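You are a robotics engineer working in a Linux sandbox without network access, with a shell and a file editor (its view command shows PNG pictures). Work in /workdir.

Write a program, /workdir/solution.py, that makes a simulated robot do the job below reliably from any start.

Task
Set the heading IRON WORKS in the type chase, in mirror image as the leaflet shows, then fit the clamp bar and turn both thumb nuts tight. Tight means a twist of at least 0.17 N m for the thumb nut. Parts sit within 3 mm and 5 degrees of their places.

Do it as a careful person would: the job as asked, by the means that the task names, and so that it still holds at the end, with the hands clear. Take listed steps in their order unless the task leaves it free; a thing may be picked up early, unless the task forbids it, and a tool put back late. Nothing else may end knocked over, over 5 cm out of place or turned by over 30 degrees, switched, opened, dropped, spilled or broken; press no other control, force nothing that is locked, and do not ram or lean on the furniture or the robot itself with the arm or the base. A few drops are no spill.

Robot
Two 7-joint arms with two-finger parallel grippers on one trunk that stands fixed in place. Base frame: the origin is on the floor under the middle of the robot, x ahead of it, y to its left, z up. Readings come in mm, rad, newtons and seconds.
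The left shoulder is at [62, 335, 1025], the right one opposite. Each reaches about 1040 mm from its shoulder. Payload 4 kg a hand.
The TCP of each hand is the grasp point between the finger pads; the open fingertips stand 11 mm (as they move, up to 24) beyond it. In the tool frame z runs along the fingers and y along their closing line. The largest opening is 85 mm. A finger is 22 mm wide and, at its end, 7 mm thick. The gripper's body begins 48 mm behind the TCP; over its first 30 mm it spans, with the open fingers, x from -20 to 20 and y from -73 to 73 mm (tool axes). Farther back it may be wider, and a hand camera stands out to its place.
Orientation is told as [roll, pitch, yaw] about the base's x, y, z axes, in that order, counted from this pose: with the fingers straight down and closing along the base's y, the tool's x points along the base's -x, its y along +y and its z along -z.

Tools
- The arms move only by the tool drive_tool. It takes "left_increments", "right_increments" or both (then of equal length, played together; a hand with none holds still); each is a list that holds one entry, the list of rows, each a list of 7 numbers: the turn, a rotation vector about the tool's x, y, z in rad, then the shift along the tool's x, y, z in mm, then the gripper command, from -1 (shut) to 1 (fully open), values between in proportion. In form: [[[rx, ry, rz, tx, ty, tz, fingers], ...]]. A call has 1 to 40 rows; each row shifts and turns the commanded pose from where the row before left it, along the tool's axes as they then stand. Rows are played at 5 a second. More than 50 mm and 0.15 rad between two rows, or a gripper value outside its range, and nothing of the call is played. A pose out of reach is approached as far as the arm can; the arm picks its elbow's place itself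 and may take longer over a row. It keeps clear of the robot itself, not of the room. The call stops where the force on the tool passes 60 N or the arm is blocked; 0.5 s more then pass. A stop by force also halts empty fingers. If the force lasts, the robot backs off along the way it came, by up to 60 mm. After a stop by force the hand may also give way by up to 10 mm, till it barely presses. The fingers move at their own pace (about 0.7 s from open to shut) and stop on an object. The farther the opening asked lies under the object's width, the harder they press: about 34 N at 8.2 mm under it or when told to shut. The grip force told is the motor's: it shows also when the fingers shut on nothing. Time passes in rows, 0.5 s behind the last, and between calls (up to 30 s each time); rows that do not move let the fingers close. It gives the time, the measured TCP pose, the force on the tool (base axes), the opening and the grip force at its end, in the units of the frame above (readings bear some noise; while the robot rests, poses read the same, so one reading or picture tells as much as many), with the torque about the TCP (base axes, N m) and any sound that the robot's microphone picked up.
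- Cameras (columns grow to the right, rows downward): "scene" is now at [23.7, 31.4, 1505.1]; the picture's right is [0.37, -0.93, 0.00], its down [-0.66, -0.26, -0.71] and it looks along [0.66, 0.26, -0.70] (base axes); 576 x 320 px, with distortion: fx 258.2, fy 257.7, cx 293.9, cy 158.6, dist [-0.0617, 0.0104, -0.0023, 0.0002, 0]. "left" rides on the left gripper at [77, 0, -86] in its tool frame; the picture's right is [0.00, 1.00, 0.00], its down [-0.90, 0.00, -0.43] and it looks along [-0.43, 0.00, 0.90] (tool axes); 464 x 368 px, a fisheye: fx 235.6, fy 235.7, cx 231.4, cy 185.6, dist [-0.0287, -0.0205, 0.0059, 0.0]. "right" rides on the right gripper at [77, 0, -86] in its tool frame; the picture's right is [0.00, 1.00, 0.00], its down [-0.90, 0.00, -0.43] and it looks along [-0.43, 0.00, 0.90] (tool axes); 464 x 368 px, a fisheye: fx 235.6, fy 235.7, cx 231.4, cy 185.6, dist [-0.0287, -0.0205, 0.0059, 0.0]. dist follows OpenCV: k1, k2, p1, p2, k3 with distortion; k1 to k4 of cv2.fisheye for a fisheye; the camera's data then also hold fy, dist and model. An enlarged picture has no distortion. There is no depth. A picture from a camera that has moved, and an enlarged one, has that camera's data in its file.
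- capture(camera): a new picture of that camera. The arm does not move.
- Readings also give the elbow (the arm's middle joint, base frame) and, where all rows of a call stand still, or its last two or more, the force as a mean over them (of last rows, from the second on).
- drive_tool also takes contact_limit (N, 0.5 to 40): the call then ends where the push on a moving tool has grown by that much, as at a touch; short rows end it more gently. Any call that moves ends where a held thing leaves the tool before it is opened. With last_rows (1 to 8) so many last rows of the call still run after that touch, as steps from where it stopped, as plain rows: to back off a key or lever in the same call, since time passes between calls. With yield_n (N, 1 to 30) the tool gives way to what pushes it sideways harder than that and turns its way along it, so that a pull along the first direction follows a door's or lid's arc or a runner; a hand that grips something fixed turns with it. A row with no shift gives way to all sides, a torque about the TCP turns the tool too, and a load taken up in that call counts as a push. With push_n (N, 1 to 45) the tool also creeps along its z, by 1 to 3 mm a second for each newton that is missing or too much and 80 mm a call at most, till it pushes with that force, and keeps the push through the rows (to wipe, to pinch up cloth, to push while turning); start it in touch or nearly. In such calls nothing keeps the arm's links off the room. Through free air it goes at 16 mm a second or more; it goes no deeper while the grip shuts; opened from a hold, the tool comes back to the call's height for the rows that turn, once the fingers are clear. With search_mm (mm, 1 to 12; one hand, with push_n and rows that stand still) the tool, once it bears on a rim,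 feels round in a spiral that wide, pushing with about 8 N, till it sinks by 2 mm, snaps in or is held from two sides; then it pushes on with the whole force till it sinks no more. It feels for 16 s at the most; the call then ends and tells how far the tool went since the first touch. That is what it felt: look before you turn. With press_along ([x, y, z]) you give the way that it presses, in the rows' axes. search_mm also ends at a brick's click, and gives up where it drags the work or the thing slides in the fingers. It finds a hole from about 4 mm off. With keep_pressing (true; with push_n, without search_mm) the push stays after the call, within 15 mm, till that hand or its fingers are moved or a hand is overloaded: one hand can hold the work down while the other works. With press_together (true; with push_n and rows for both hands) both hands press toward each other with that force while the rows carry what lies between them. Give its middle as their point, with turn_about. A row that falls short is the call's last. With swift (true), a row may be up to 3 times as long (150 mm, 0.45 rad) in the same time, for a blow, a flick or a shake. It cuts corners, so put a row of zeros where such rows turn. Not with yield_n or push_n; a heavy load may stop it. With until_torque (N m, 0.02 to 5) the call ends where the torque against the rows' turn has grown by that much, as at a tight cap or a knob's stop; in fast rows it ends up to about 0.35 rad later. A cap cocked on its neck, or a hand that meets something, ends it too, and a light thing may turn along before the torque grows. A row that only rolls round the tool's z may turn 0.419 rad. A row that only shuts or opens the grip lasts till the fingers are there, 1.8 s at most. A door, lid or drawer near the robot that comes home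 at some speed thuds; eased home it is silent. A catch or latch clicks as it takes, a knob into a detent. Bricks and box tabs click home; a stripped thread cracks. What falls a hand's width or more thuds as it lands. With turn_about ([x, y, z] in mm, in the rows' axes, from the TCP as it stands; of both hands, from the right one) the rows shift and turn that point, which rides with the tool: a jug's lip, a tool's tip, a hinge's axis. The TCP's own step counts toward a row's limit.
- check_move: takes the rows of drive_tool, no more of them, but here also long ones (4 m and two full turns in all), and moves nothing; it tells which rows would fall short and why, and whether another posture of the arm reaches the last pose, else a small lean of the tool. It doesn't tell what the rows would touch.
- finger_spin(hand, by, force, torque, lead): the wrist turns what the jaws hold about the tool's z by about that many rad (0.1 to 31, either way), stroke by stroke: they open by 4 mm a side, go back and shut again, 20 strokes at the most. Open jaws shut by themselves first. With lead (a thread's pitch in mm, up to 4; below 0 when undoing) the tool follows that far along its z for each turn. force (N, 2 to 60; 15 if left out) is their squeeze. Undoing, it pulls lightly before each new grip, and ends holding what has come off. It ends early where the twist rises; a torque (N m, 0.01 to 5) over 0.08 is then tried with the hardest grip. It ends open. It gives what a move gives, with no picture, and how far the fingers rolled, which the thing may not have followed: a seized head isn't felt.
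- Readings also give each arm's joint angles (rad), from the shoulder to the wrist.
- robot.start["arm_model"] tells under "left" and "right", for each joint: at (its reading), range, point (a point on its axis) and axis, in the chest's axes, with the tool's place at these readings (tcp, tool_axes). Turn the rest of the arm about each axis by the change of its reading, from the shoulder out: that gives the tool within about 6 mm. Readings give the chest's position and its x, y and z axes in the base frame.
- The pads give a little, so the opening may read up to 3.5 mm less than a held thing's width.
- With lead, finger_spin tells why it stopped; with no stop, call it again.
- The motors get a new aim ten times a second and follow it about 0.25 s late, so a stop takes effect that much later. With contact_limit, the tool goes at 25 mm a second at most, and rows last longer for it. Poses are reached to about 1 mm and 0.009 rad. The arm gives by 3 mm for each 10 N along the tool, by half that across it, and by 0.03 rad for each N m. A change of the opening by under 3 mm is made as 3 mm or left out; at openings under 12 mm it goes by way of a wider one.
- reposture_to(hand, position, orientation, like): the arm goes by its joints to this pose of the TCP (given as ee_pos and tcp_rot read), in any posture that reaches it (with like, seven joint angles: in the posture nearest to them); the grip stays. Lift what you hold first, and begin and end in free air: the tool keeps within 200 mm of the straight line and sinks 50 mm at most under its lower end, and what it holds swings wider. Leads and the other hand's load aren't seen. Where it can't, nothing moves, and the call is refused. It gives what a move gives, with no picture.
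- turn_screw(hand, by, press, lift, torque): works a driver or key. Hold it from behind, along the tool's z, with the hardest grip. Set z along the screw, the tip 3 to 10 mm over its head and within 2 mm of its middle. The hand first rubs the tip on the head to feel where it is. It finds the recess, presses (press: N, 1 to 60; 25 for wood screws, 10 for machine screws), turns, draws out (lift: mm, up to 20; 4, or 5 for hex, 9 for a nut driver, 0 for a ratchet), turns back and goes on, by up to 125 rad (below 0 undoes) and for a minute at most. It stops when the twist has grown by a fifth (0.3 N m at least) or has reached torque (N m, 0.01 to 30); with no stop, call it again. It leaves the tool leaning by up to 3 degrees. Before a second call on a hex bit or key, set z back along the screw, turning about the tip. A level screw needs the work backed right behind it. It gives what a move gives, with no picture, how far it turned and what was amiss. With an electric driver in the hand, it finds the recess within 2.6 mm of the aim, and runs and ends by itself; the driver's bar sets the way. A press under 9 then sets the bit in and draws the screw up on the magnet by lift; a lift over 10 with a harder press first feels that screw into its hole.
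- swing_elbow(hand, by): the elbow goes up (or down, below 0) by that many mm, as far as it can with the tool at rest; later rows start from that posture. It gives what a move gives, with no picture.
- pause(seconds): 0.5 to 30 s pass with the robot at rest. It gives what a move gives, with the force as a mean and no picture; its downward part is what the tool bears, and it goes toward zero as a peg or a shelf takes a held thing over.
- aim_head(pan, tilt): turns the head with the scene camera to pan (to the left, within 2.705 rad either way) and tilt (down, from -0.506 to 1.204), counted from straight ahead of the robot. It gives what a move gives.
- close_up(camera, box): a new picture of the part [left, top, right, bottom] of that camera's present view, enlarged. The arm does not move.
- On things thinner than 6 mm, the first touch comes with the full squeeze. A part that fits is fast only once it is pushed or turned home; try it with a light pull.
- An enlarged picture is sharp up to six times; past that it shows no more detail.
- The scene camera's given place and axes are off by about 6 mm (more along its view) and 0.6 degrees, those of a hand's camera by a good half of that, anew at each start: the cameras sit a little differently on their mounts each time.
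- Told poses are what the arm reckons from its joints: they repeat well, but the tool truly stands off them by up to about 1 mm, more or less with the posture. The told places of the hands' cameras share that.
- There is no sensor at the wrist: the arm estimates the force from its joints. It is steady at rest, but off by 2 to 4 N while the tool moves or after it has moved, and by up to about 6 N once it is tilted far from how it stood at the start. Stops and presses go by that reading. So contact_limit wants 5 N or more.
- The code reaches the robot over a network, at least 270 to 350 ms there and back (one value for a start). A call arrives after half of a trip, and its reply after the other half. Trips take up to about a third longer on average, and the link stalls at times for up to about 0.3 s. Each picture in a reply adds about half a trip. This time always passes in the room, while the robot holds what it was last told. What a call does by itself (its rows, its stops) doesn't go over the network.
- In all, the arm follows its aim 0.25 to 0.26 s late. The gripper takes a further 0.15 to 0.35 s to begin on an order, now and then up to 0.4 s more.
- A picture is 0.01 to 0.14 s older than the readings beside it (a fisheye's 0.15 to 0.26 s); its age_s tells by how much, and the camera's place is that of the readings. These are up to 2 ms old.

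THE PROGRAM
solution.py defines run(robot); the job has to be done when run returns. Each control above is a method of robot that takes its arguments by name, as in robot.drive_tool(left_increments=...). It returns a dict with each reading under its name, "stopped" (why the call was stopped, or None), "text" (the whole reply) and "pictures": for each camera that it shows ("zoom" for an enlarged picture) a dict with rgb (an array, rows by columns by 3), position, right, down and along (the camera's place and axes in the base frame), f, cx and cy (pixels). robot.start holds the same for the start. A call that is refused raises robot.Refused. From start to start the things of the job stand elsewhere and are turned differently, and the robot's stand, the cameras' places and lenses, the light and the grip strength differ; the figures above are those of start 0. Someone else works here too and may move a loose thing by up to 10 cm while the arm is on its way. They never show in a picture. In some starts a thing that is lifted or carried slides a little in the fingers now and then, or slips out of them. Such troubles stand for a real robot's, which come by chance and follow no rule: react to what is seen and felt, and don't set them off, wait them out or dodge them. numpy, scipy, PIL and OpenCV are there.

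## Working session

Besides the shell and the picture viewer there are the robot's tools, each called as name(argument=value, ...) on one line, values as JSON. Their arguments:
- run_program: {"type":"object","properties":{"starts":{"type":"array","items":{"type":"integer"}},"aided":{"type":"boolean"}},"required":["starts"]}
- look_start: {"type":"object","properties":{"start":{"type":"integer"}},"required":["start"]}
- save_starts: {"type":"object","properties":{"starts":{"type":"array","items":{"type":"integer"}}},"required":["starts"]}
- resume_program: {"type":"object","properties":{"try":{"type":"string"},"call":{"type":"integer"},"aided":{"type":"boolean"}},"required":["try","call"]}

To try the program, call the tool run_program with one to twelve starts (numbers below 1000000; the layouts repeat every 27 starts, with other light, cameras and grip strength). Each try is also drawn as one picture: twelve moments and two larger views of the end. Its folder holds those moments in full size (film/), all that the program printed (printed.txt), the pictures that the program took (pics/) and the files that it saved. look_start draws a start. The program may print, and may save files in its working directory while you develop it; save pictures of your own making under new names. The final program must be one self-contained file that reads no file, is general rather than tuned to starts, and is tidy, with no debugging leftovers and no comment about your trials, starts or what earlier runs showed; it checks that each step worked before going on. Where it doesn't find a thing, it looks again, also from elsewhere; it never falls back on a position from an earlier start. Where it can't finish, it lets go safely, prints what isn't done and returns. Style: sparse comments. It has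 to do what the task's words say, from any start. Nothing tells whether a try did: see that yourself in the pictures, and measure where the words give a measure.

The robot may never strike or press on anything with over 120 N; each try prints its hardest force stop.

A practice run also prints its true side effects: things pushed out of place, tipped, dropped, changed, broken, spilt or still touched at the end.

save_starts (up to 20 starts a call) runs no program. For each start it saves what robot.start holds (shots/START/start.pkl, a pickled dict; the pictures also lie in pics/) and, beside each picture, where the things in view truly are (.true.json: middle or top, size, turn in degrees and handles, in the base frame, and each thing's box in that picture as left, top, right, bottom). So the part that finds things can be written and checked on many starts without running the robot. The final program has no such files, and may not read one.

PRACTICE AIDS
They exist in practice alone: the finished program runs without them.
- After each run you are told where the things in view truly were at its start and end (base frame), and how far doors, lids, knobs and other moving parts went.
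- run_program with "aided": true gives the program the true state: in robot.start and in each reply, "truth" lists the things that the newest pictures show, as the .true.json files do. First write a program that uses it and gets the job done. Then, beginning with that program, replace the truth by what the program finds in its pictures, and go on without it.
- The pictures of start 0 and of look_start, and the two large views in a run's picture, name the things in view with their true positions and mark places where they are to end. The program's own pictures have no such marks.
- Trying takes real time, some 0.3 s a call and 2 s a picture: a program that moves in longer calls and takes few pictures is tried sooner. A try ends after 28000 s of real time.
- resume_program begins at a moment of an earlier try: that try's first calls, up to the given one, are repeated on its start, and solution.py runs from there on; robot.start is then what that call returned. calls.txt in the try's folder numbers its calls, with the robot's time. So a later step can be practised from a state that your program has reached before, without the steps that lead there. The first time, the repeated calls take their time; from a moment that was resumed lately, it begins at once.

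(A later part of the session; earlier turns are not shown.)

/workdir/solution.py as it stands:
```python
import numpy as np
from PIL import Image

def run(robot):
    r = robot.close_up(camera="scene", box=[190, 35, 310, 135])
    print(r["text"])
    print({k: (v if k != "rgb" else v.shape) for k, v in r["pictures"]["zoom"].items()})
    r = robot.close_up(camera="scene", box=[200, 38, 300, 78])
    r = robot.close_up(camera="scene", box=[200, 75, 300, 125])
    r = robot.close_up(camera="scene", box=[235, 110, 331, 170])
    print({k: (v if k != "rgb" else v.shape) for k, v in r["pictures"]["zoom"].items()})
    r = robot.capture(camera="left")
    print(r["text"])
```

View /workdir/runs/004_start1/film.png

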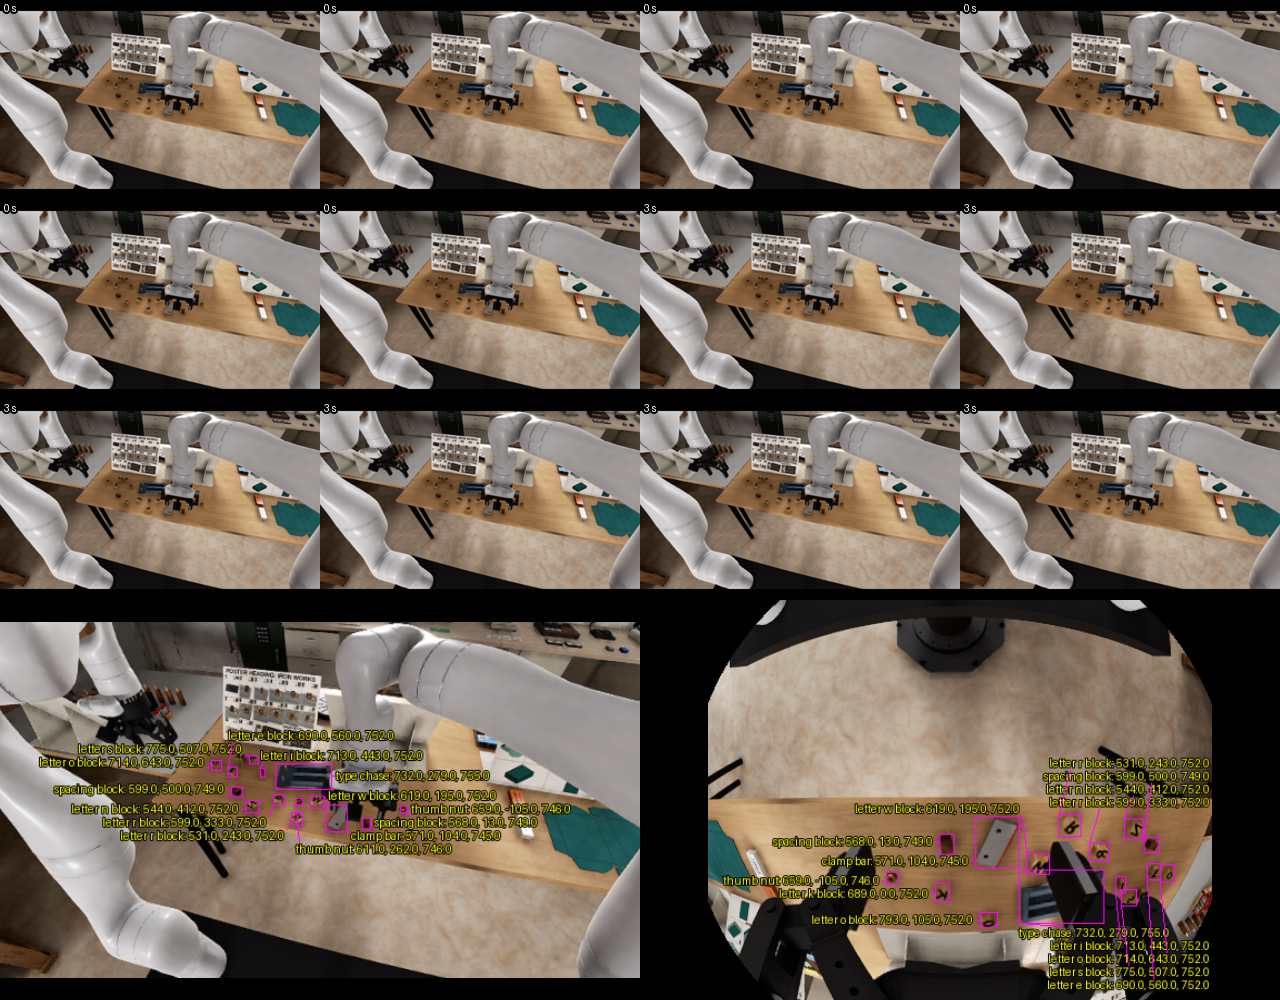

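```bash
cd /workdir; python3 -c "
from PIL import Image
ims=[Image.open(f'runs/004_start1/pics/00{i}_zoom.png') for i in (1,2,3,4)]
W=Image.new('RGB',(1152*3//2,640*3//2))
for i,m in enumerate(ims): W.paste(m.resize((864,480),Image.LANCZOS),((i%2)*864,(i//2)*480))
W.save('v.png')"
```

```text
(no output)
```

View /workdir/v.png

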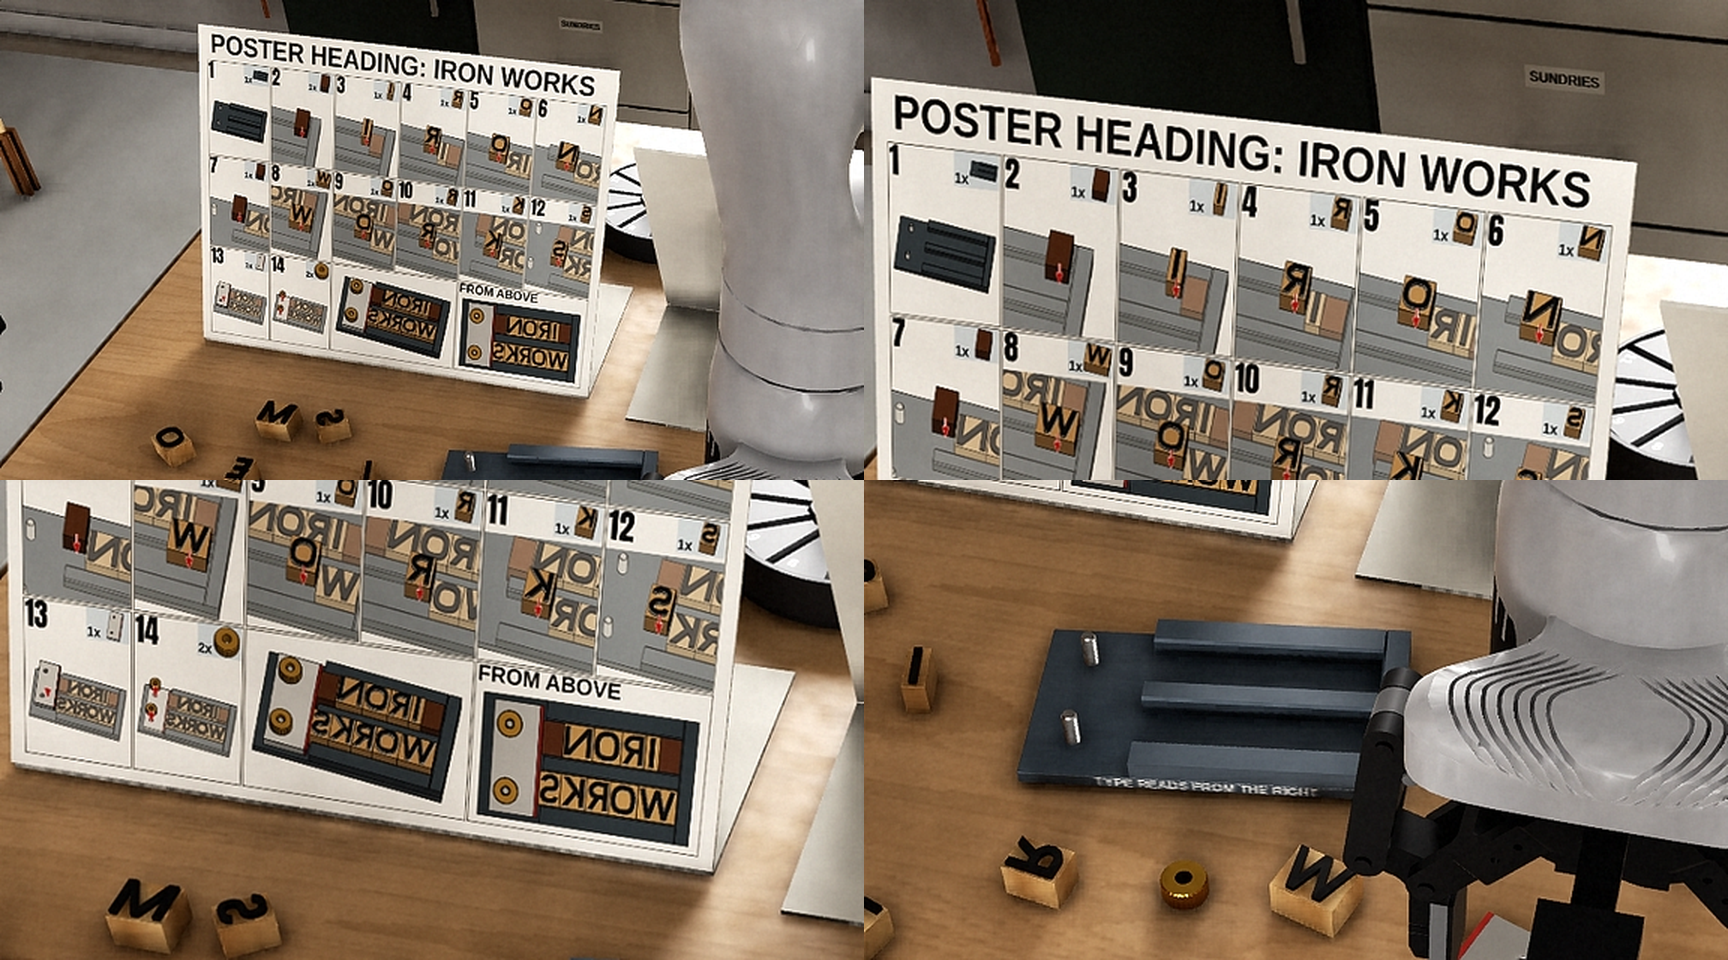

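run_program(starts=[3], aided=true)

```text
start 3: the program ran to its end; ended at 39 s after 32 calls; force stops 0; side effects: none; picture: runs/005_start3/film.png
truly, at the start (base frame, mm): type chase middle [720.0, 246.0, 755.0], turned -90.0 degrees; spacing block middle [625.0, 349.0, 749.0], turned 125.0 degrees; letter i block middle [715.0, 402.0, 752.0], turned 106.0 degrees; letter r block middle [679.0, 447.0, 752.0], turned 83.0 degrees; letter o block middle [556.0, -5.0, 752.0], turned 124.0 degrees; letter n block middle [677.0, 611.0, 752.0], turned -66.0 degrees; spacing block middle [818.0, 415.0, 749.0], turned -98.0 degrees; letter w block middle [821.0, 231.0, 752.0], turned 66.0 degrees; letter o block middle [552.0, 317.0, 752.0], turned 20.0 degrees; letter r block middle [564.0, 375.0, 752.0], turned 111.0 degrees; letter k block middle [746.0, 101.0, 752.0], turned 61.0 degrees; letter s block middle [754.0, 455.0, 752.0], turned -6.0 degrees; clamp bar middle [662.0, -6.0, 745.0], turned 152.0 degrees; thumb nut middle [637.0, 100.0, 746.0], turned 39.0 degrees; thumb nut middle [671.0, -183.0, 746.0], turned -166.0 degrees; letter e block middle [690.0, 560.0, 752.0], turned -90.0 degrees
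truly, at the end (base frame, mm): type chase middle [720.0, 246.0, 755.0], turned -90.0 degrees; spacing block middle [625.0, 349.0, 749.0], turned 125.0 degrees; letter i block middle [715.0, 402.0, 752.0], turned 106.0 degrees; letter r block middle [679.0, 447.0, 752.0], turned 83.0 degrees; letter o block middle [556.0, -5.0, 752.0], turned 124.0 degrees; letter n block middle [677.0, 611.0, 752.0], turned -66.0 degrees; spacing block middle [818.0, 415.0, 749.0], turned -98.0 degrees; letter w block middle [821.0, 231.0, 752.0], turned 66.0 degrees; letter o block middle [552.0, 317.0, 752.0], turned 20.0 degrees; letter r block middle [564.0, 375.0, 752.0], turned 111.0 degrees; letter k block middle [746.0, 101.0, 752.0], turned 61.0 degrees; letter s block middle [754.0, 455.0, 752.0], turned -6.0 degrees; clamp bar middle [662.0, -6.0, 745.0], turned 152.0 degrees; thumb nut middle [637.0, 100.0, 746.0], turned 39.0 degrees; thumb nut middle [671.0, -183.0, 746.0], turned -166.0 degrees; slide leaflet middle [956.0, 25.0, 873.0], turned 90.0 degrees
.0]]
head pan, tilt: [0.3, 0.848]
dict_keys(['stopped', 'text', 'clock', 'left_ee_pos', 'left_tcp_rot', 'left_ft_force', 'left_ft_torque', 'left_opening', 'left_finger_force', 'left_joint angles', 'left_elbow', 'right_ee_pos', 'right_tcp_rot', 'right_ft_force', 'right_ft_torque', 'right_opening', 'right_finger_force', 'right_joint angles', 'right_elbow', "right joints allow a turn about the tool's z of", 'chest position', 'chest axes', 'head pan, tilt', 'truth', 'pictures'])
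go left [654.7 246.  894.5] err [0.42 1.   1.48] [ 0.003 -0.    -0.005] None F [2.1, -0.1, -0.5] q [0.384, 0.848, 0.534, 1.124, -0.407, 1.271, -3.021] t 7.8 pics []
go left [654.7 246.  894.5] err [-0.98 -1.7  -1.82] [-0.005 -0.002  0.003] None F [2.7, 1.4, 0.4] q [0.386, 0.846, 0.532, 1.14, -0.415, 1.255, -3.025] t 9.6 pics []
go left [646.7 246.  845.4] err [0.46 0.5  0.88] [ 0.0063 -0.001   0.0071] None F [1.6, 0.5, 0.0] q [0.586, 0.707, 0.618, 1.796, -0.866, 0.394, -2.573] t 13.8 pics []
go left [646.7 246.  845.4] err [ 0.16  0.7  -0.42] [-0.0018 -0.003  -0.0029] None F [2.9, 0.5, -0.4] q [0.565, 0.702, 0.592, 1.803, -0.878, 0.384, -2.545] t 14.8 pics []
go left [720.  281.3 894.5] err [-0.47 -0.62 -0.92] [-0.003  0.007 -0.004] None F [1.3, -2.8, -1.7] q [0.188, 1.002, 0.368, 0.749, -0.314, 1.436, -1.506] t 20.6 pics []
go left [720.  281.3 894.5] err [ 0.23 -0.82  0.88] [-0.002 -0.004 -0.002] None F [1.4, 0.8, -1.5] q [0.192, 0.995, 0.37, 0.761, -0.314, 1.422, -1.506] t 21.7 pics []
go left [719.9 327.1 851.6] err [-0.24 -0.8  -0.04] [ 0.004   0.0036 -0.0027] None F [3.9, -0.3, 0.2] q [-0.148, 1.087, 0.15, 0.778, -0.574, 1.426, -1.216] t 25.6 pics []
go left [719.9 327.1 851.6] err [-0.14  1.7  -0.64] [0.001  0.0027 0.0027] None F [2.9, 1.2, 0.2] q [-0.154, 1.087, 0.15, 0.78, -0.578, 1.424, -1.216] t 26.7 pics []
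go left [616.3  19.  862. ] err [1.58 0.95 0.6 ] [-0.0049 -0.003   0.0022] None F [2.4, 0.8, 0.8] q [0.951, 0.897, 0.873, 1.382, -0.853, 0.963, -2.574] t 31.9 pics []
go left [616.3  19.  862. ] err [-0.72 -0.65 -0.1 ] [ 0.0025 -0.0014  0.0018] None F [2.3, 0.9, -1.6] q [0.96, 0.901, 0.878, 1.379, -0.846, 0.967, -2.587] t 33.8 pics []
go left [608.3 115.7 839. ] err [ 0.22 -0.79  0.56] [ 0.0007 -0.0027 -0.0005] None F [1.6, -1.1, -1.4] q [0.824, 0.827, 0.815, 1.593, -0.895, 0.838, -2.314] t 36.6 pics []
go left [608.3 115.7 839. ] err [-0.18  0.31 -0.54] [-0.0017  0.0009  0.0005] None F [2.1, -0.5, 1.4] q [0.82, 0.827, 0.812, 1.597, -0.899, 0.836, -2.309] t 37.7 pics []
```

```bash
cd /workdir; cat > dev/mont.py <<'E'
import sys
from PIL import Image, ImageDraw
out, cols, scale, *fs = sys.argv[1:]
cols=int(cols); scale=float(scale)
ims=[Image.open(f).convert('RGB') for f in fs]
w=int(max(i.width for i in ims)*scale); h=int(max(i.height for i in ims)*scale)
W=Image.new('RGB',(w*cols,h*((len(ims)+cols-1)//cols)))
for i,m in enumerate(ims):
    m=m.resize((int(m.width*scale),int(m.height*scale)),Image.LANCZOS); ImageDraw.Draw(m).text((3,3),fs[i].split('/')[-1],fill=(0,255,0))
    W.paste(m,((i%cols)*w,(i//cols)*h))
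W.save(out)
E
ls runs/005_start3/ runs/005_start3/pics | tr '\n' ' '; head -30 runs/005_start3/printed.txt; P=runs/005_start3/pics; python3 dev/mont.py v.png 4 1 $(ls $P/*.png | tail -n +4 | head -12);  python3 dev/mont.py v2.png 4 1 $(ls $P/*.png | tail -n +16)
```

```text
runs/005_start3/: calls.txt film film.png log.pkl pics printed.txt solution.py  runs/005_start3/pics: 000_left.json 000_left.png 000_right.json 000_right.png 000_scene.json 000_scene.png 005_left.json 005_left.png 006_zoom.json 006_zoom.png 007_zoom.json 007_zoom.png 008_zoom.json 008_zoom.png 012_left.json 012_left.png 013_zoom.json 013_zoom.png 014_zoom.json 014_zoom.png 015_zoom.json 015_zoom.png 019_left.json 019_left.png 020_zoom.json 020_zoom.png 021_zoom.json 021_zoom.png 022_zoom.json 022_zoom.png 026_left.json 026_left.png 027_zoom.json 027_zoom.png 028_zoom.json 028_zoom.png 032_left.json 032_left.png 033_zoom.json 033_zoom.png 037_left.json 037_left.png 038_zoom.json 038_zoom.png go right [ 400 -400 1060] err [ 0.  -1.  -0.6] [0.002 0.    0.002] None F [2.0, 0.5, -0.6] q [-1.169, 0.272, -1.206, 1.684, 0.257, 1.363, 3.065] t 4.1 pics []
clock: 4.1
left_ee_pos: [462.5, 561.2, 1041.6]
left_tcp_rot: [0.002, 0.004, -0.004]
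left_ft_force: [2.6, -0.8, 0.1]
left_ft_torque: [0.13, 0.28, -0.04]
left_opening: 85.2
left_finger_force: 0.2
left_joint angles: [-0.138, 0.41, 0.588, 1.41, -0.223, 1.389, -2.41]
left_elbow: [228.0, 359.9, 1409.1]
right_ee_pos: [400.0, -401.0, 1059.4]
right_tcp_rot: [0.002, 0.0, 0.002]
right_ft_force: [2.0, 0.5, -0.6]
right_ft_torque: [-0.14, 0.16, 0.12]
right_opening: 85.2
right_finger_force: 0.1
right_joint angles: [-1.169, 0.272, -1.206, 1.684, 0.257, 1.363, 3.065]
right_elbow: [93.0, -432.9, 1432.0]
right joints allow a turn about the tool's z of: [6.283, -0.873]
chest position: [-0.1, -0.1, 1024.8]
chest axes: [[1.0, 0.0, 0.0], [0.0, 1.0, 0.0], [0.0, 0.0, 1.0]]
head pan, tilt: [0.3, 0.848]
dict_keys(['stopped', 'text', 'clock', 'left_ee_pos', 'left_tcp_rot', 'left_ft_force', 'left_ft_torque', 'left_opening', 'left_finger_force', 'left_joint angles', 'left_elbow', 'right_ee_pos', 'right_tcp_rot', 'right_ft_force', 'right_ft_torque', 'right_opening', 'right_finger_force', 'right_joint angles', 'right_elbow', "right joints allow a turn about the tool's z of", 'chest position', 'chest axes', 'head pan, tilt', 'truth', 'pictures'])
go left [654.7 246.  894.5] err [0.42 1.   1.48] [ 0.003 -0.    -0.005] None F [2.1, -0.1, -0.5] q [0.384, 0.848, 0.534, 1.124, -0.407, 1.271, -3.021] t 7.8 pics []
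go left [654.7 246.  894.5] err [-0.98 -1.7  -1.82] [-0.005 -0.002  0.003] None F [2.7, 1.4, 0.4] q [0.386, 0.846, 0.532, 1.14, -0.415, 1.255, -3.025] t 9.6 pics []
go left [646.7 246.  845.4] err [0.46 0.5  0.88] [ 0.0063 -0.001   0.0071] None F [1.6, 0.5, 0.0] q [0.586, 0.707, 0.618, 1.796, -0.866, 0.394, -2.573] t 13.8 pics []
go left [646.7 246.  845.4] err [ 0.16  0.7  -0.42] [-0.0018 -0.003  -0.0029] None F [2.9, 0.5, -0.4] q [0.565, 0.702, 0.592, 1.803, -0.878, 0.384, -2.545] t 14.8 pics []
go left [720.  281.3 894.5] err [-0.47 -0.62 -0.92] [-0.003  0.007 -0.004] None F [1.3, -2.8, -1.7] q [0.188, 1.002, 0.368, 0.749, -0.314, 1.436, -1.506] t 20.6 pics []
go left [720.  281.3 894.5] err [ 0.23 -0.82  0.88] [-0.002 -0.004 -0.002] None F [1.4, 0.8, -1.5] q [0.192, 0.995, 0.37, 0.761, -0.314, 1.422, -1.506] t 21.7 pics []
go left [719.9 327.1 851.6] err [-0.24 -0.8  -0.04] [ 0.004   0.0036 -0.0027] None F [3.9, -0.3, 0.2] q [-0.148, 1.087, 0.15, 0.778, -0.574, 1.426, -1.216] t 25.6 pics []
```

View /workdir/v.png

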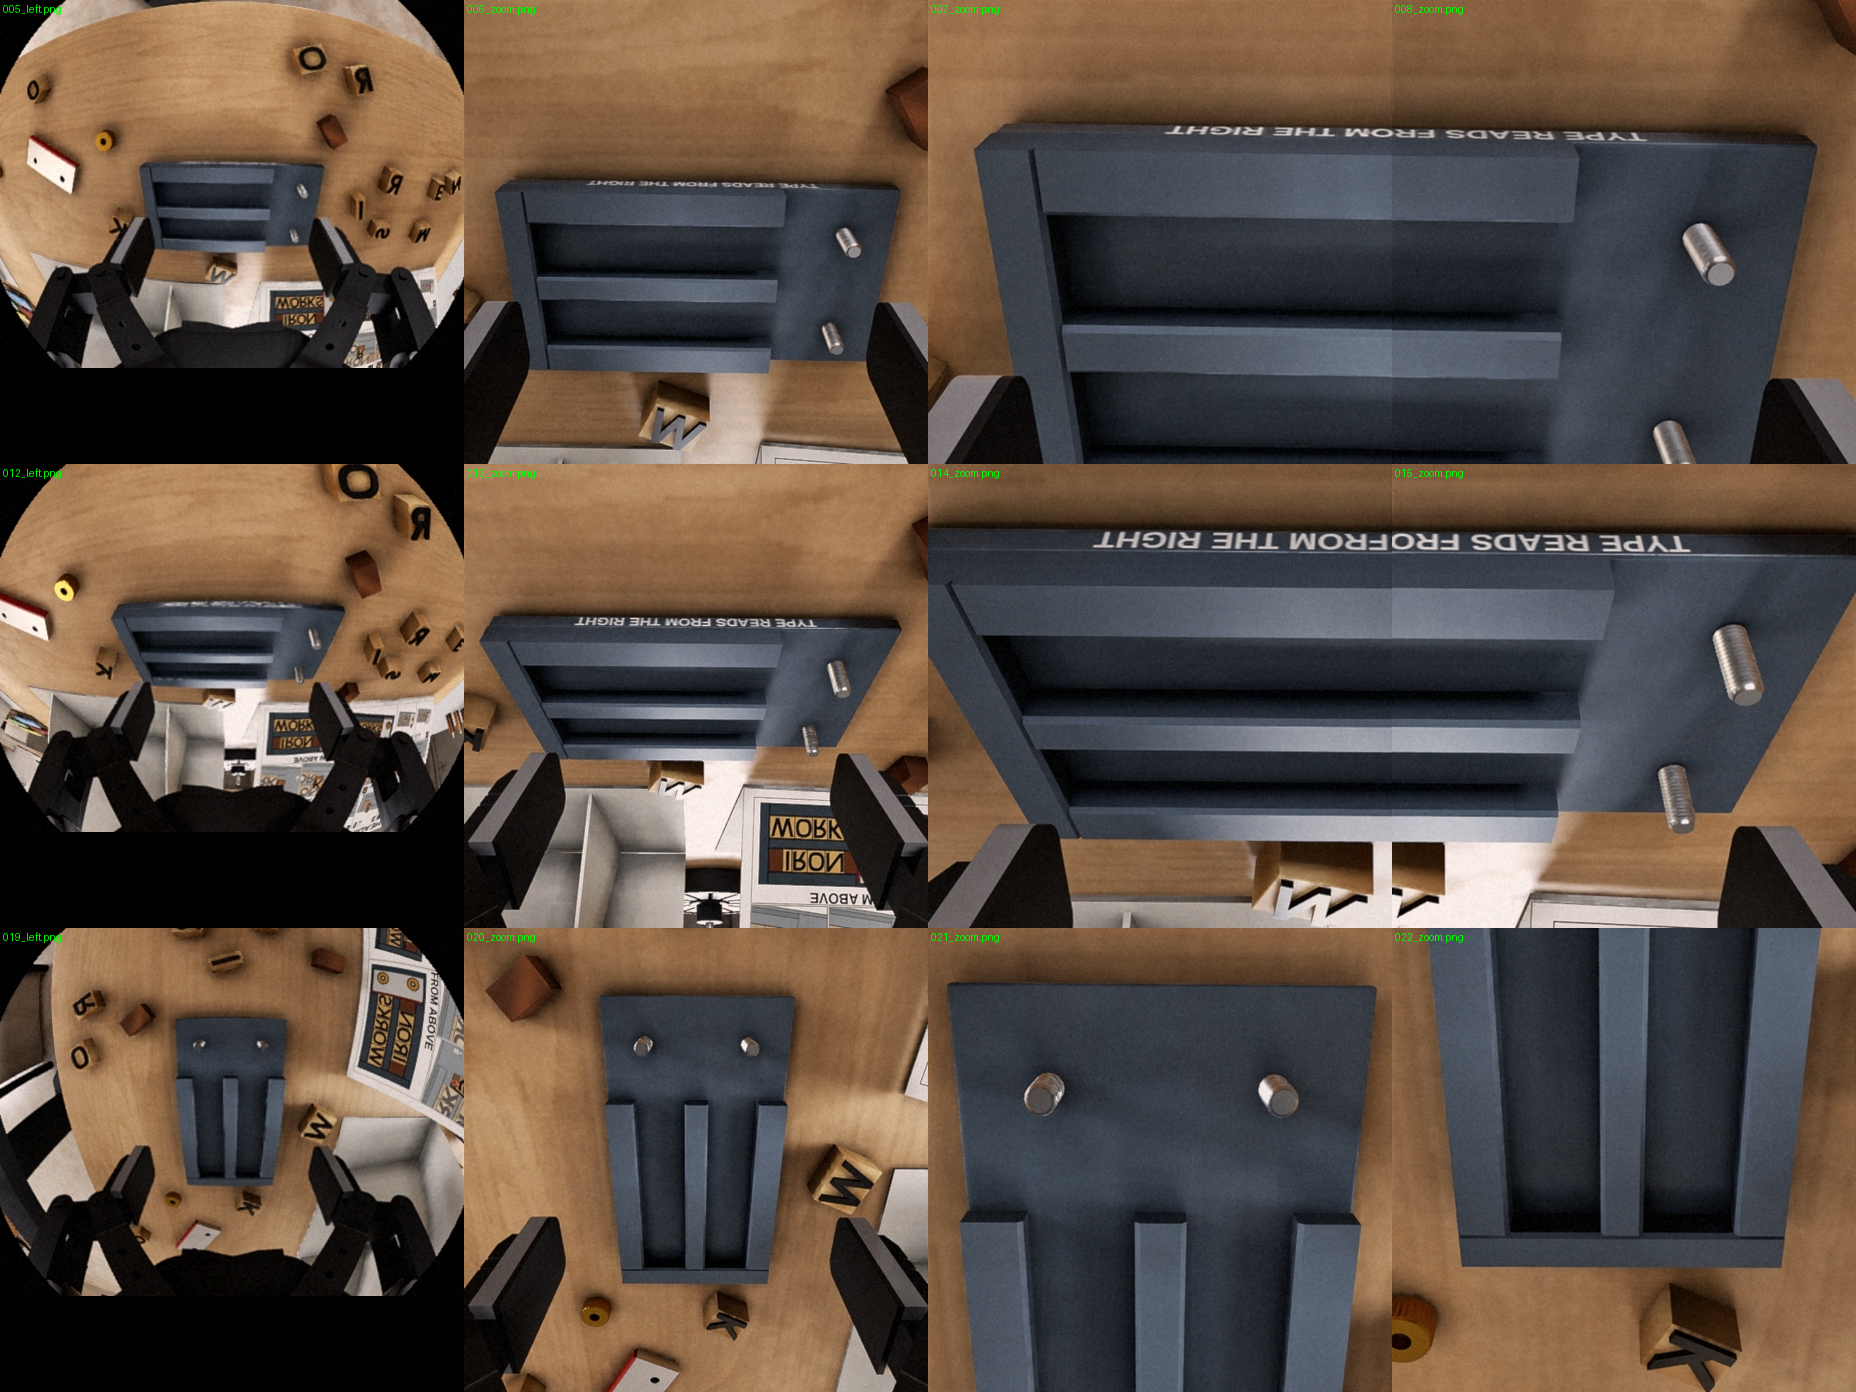

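View /workdir/v2.png

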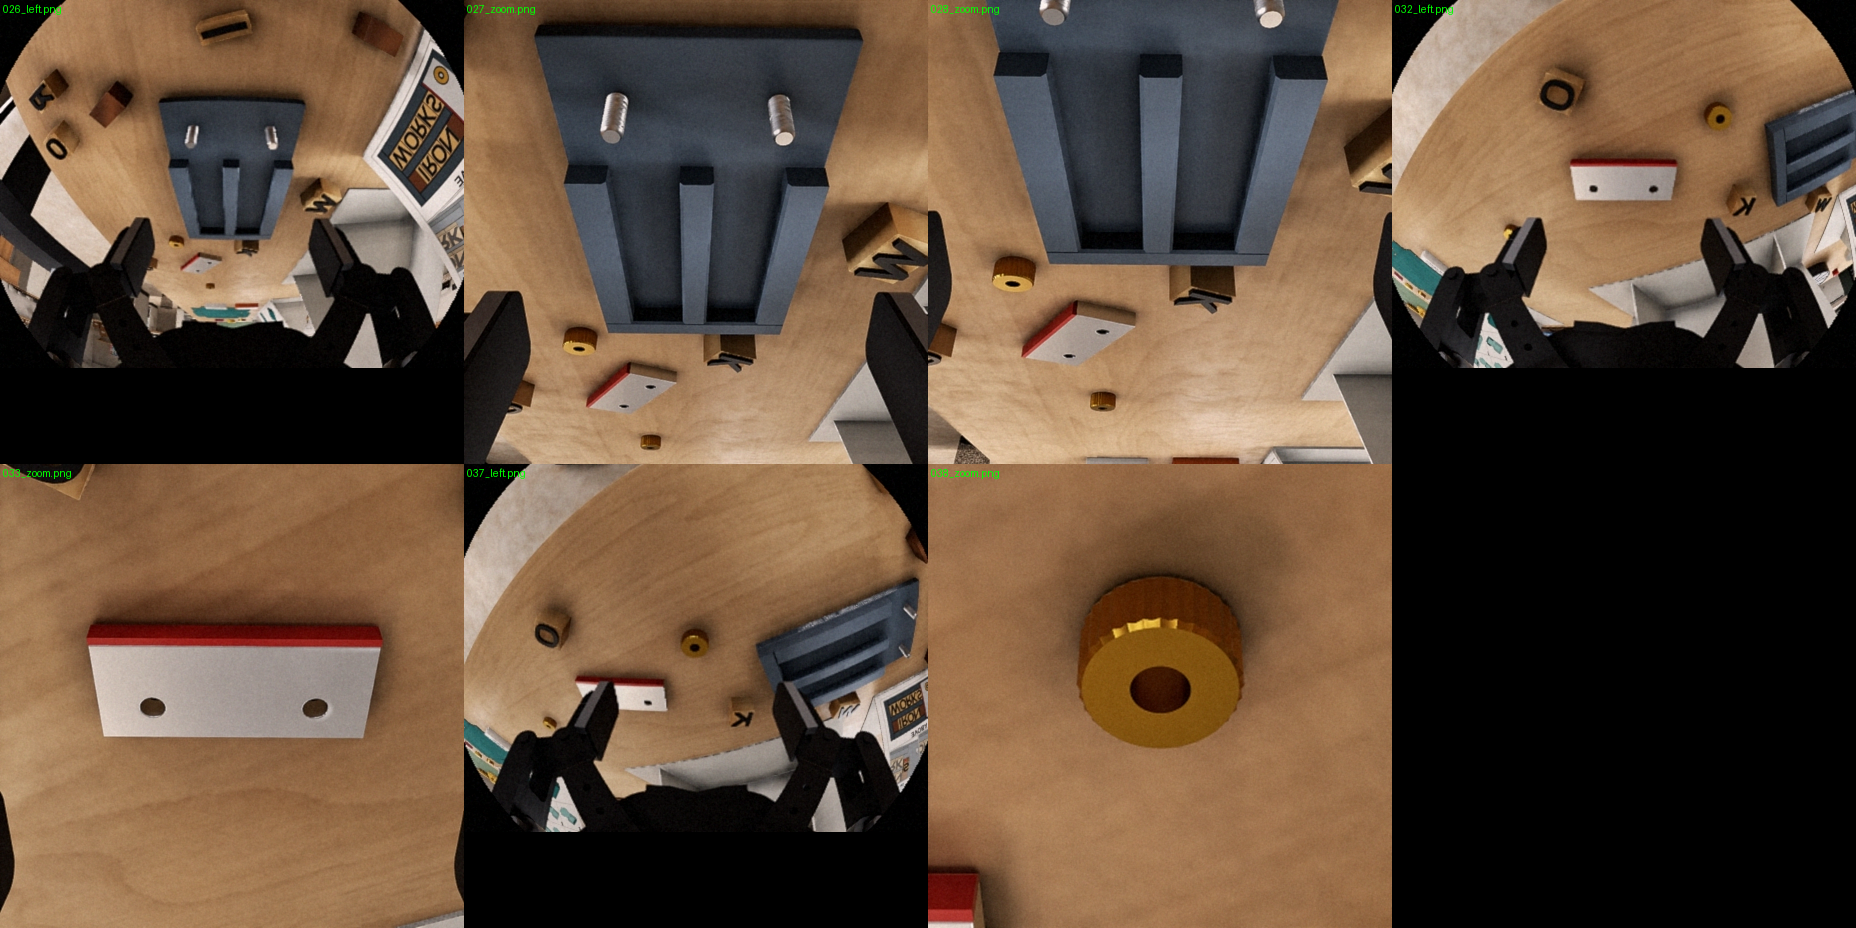

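```bash
cd /workdir; python3 - <<'E'
import pickle,numpy as np
from PIL import Image, ImageDraw
W=Image.new('RGB',(464*4,230*7))
for s in range(27):
    d=pickle.load(open(f'shots/{s}/start.pkl','rb'))
    m=Image.fromarray(d['pictures']['left']['rgb'][100:330]); ImageDraw.Draw(m).text((3,3),str(s),fill=(0,255,0))
    W.paste(m,((s%4)*464,(s//4)*230))
W.save('v.png')
W=Image.new('RGB',(400*5,220*6))
for s in range(27):
    d=pickle.load(open(f'shots/{s}/start.pkl','rb'))
    m=Image.fromarray(d['pictures']['scene']['rgb'][10:230,100:500]); ImageDraw.Draw(m).text((3,3),str(s),fill=(0,255,0))
    W.paste(m,((s%5)*400,(s//5)*220))
W.save('v2.png')
E
```

```text
(no output)
```

View /workdir/v.png

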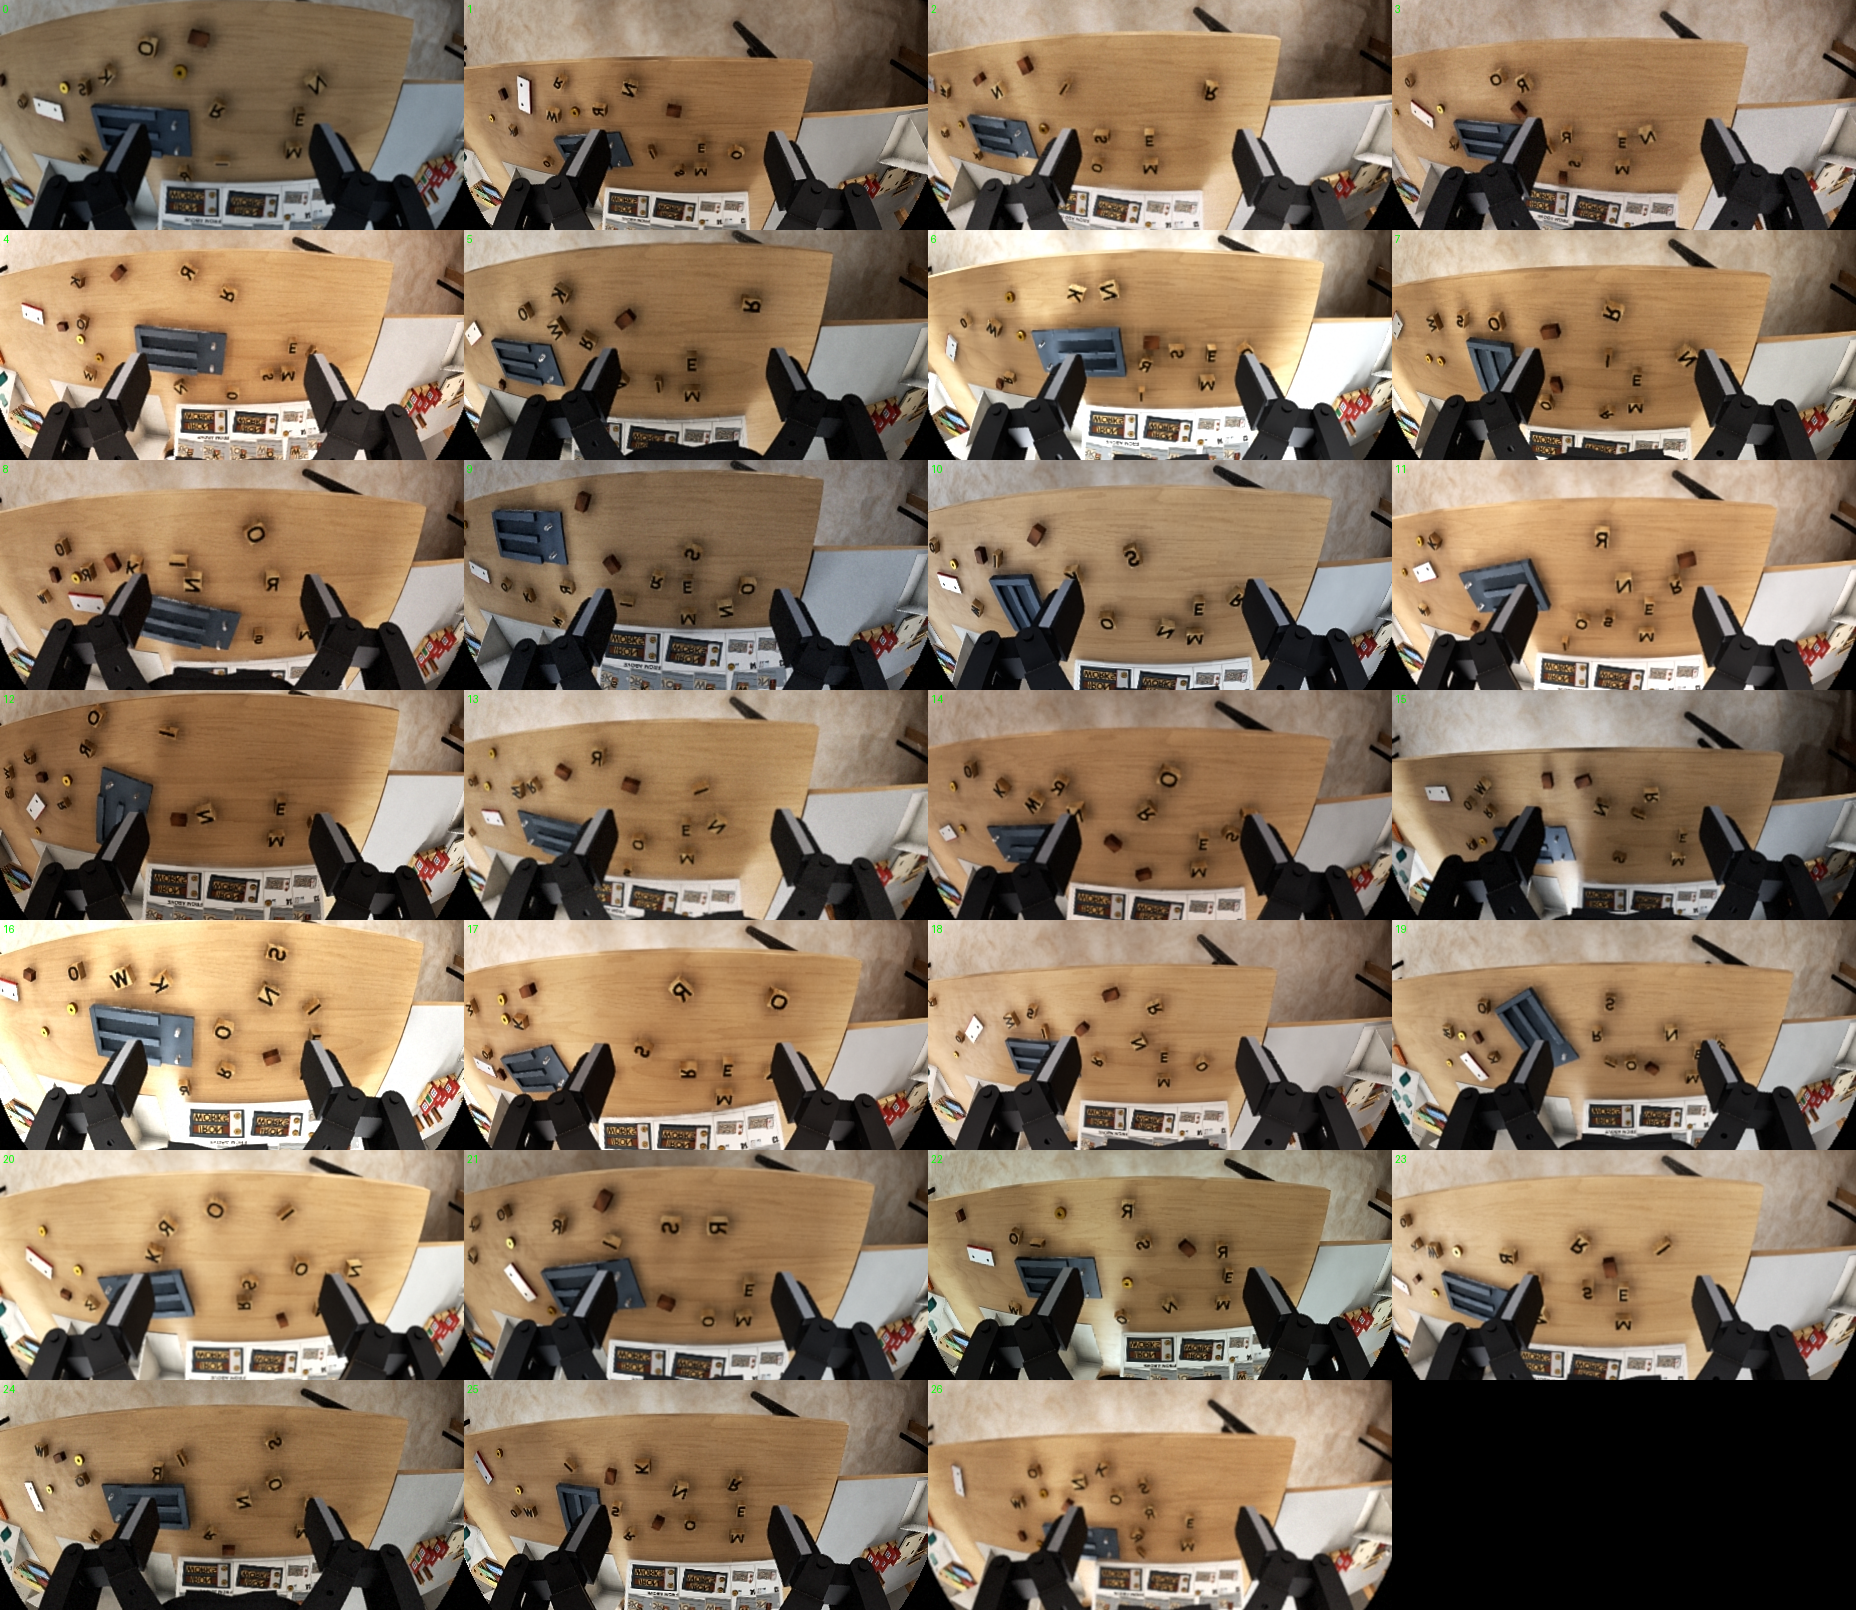

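View /workdir/v2.png

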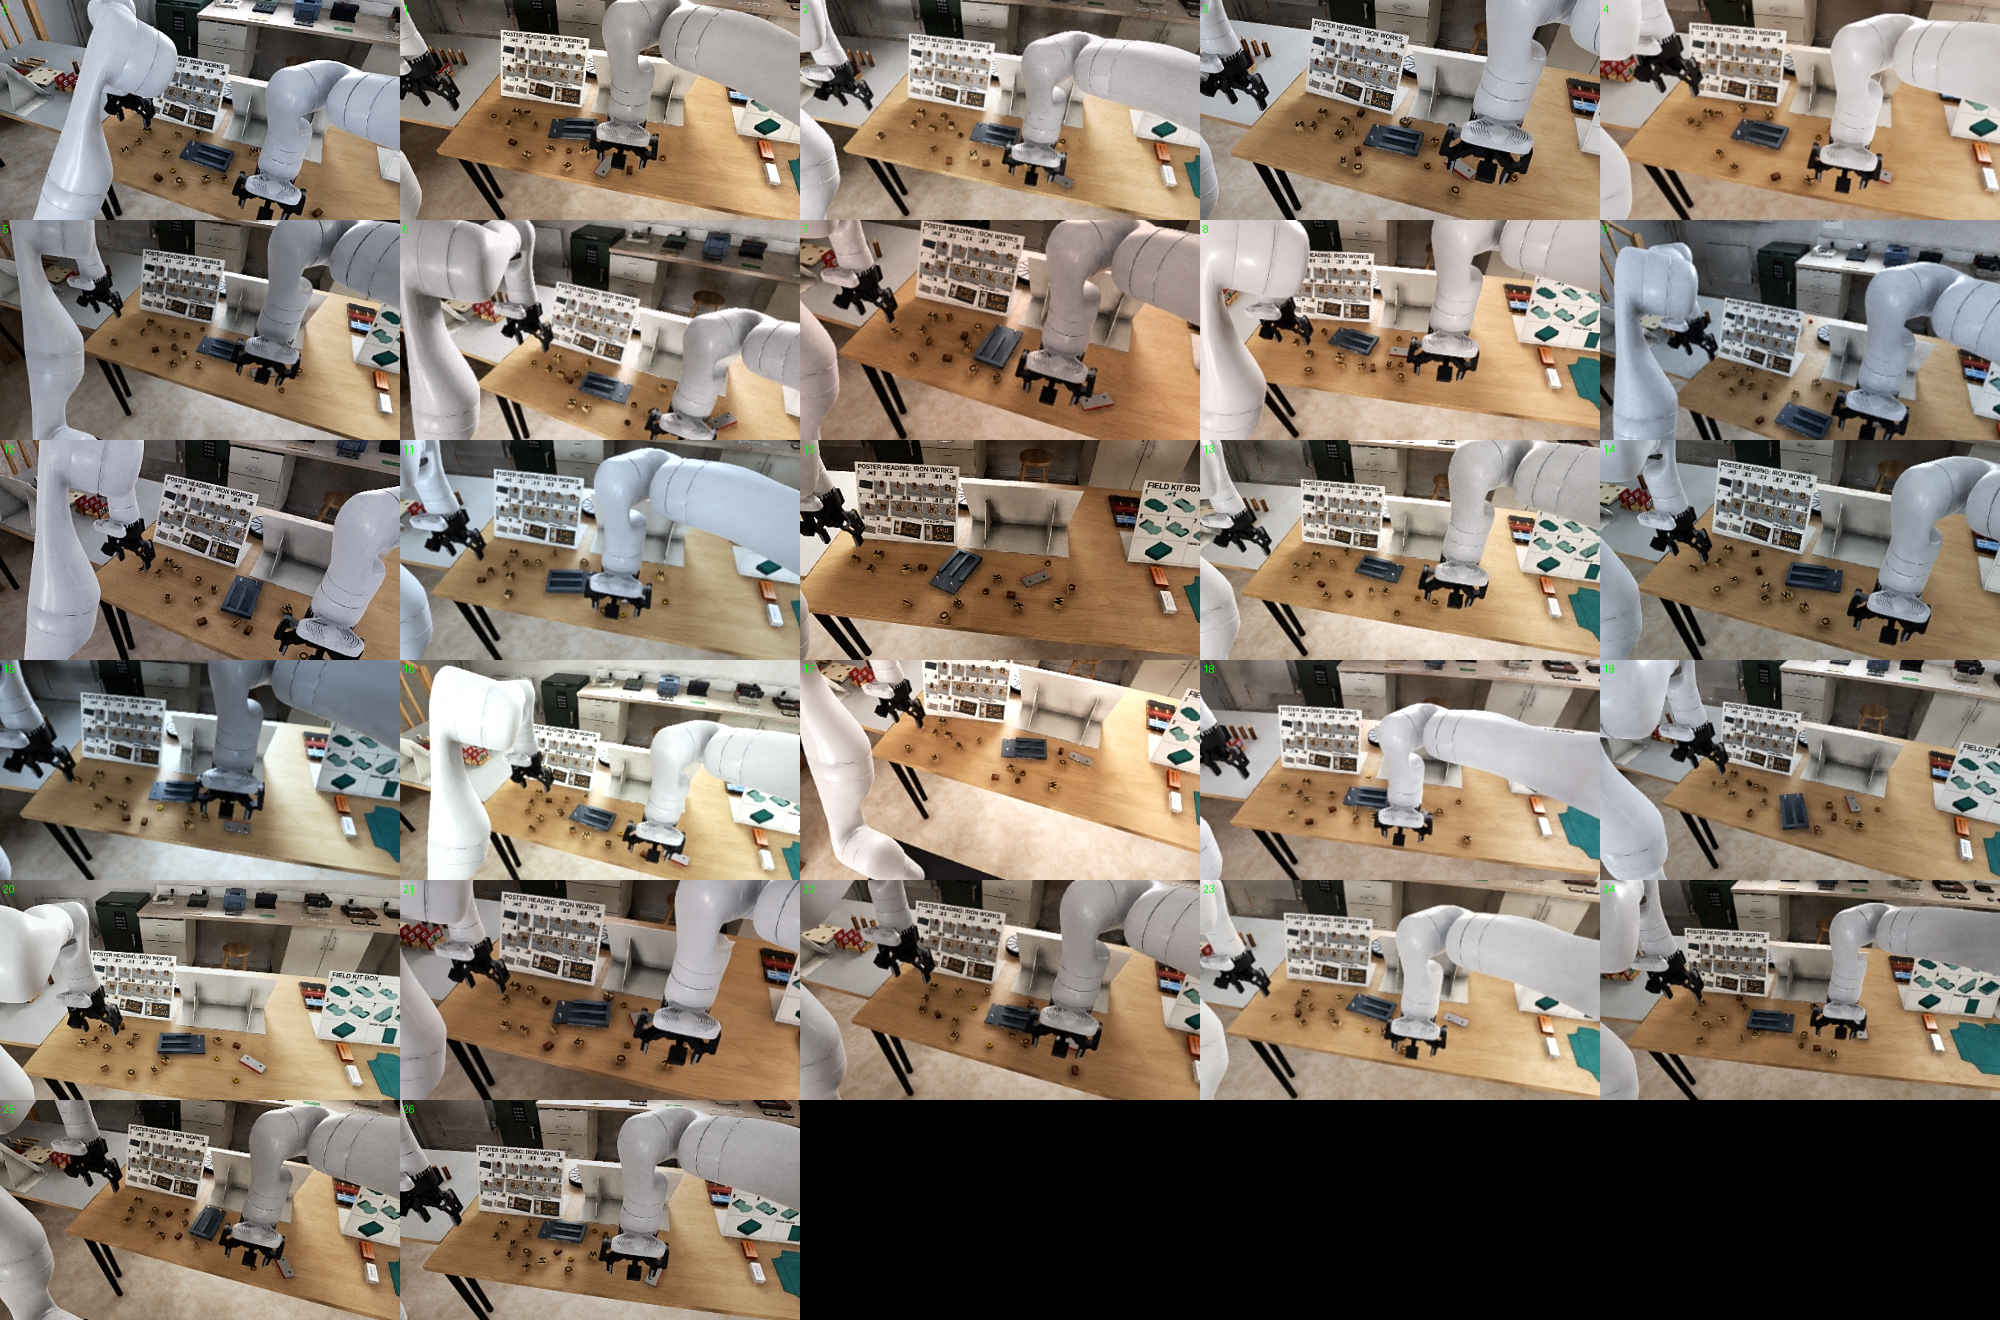

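```bash
cd /workdir; cat dev/xlib.py > solution.py; cat >> solution.py <<'E'

def run(robot):
    x = X(robot)
    x.go("right", [400, -400, 1060], R0)
    h = "left"
    P = np.array([650., 300, 850]); R = rz(-0.8) @ R0
    x.go(h, P, R)
    def rep(t):
        p, Rm = x.pose(h); print(t, np.round(p - P, 2), np.round(Rot.from_matrix(Rm @ R.T).as_rotvec(), 4), x.r["clock"], x.r[h + "_ft_force"])
    for i in range(4):
        x.upd(robot.drive_tool(left_increments=[[[0, 0, 0, 0, 0, 0, 1]] * 3])); rep("zeros")
    for i in range(2):
        x.upd(robot.pause(seconds=1)); rep("pause")
    for i in range(8):
        x.upd(robot.drive_tool(left_increments=[[[0, 0, 0, 0.5, 0, 0, 1]]])); rep("x+.5")
    for i in range(8):
        x.upd(robot.drive_tool(left_increments=[[[0, 0, 0, -0.2, 0, 0, 1]]])); rep("x-.2")
    for i in range(8):
        x.upd(robot.drive_tool(left_increments=[[[0, 0, 0, 0, 0, 3, 1]]])); rep("z+3")
    for i in range(8):
        x.upd(robot.drive_tool(left_increments=[x.rows(h, P, R)])); rep("corr")
    for i in range(6):
        x.upd(robot.drive_tool(left_increments=[[[0, 0, 0, 0, 0, 2, 1]] * 10], contact_limit=8)); rep("down20")
        x.upd(robot.drive_tool(left_increments=[[[0, 0, 0, 0, 0, -20, 1]]])); rep("up20")
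    for i in range(4):
        x.upd(robot.drive_tool(left_increments=[[[0, 0, 0, 0, 0, 10, 1]] * 2 + [[0,0,0,0,0,0,1]] * 4])); rep("down20z")
        x.upd(robot.drive_tool(left_increments=[[[0, 0, 0, 0, 0, -10, 1]] * 2 + [[0,0,0,0,0,0,1]] * 4])); rep("up20z")
    for xx in (720, 750, 770, 780, 790, 800):
        p = [xx, 335, 800]
        print(robot.check_move(left_increments=[x.rows(h, p, R0)])["text"])
        x.go(h, p, R0)
    x.go(h, [600, 400, 860], R0)
    for g in (1, 0.4, 0, -0.3, -0.7, -1):
        x.upd(robot.drive_tool(left_increments=[[[0, 0, 0, 0, 0, 0, g]]])); print(g, x.r["left_opening"], x.r["left_finger_force"], x.r["clock"])
        x.snap(h, tag="fing"); x.snap(h, [131, 170, 331, 330], tag="fingz")
    x.g[h] = 1
    x.save()
E
```

```text
(no output)
```

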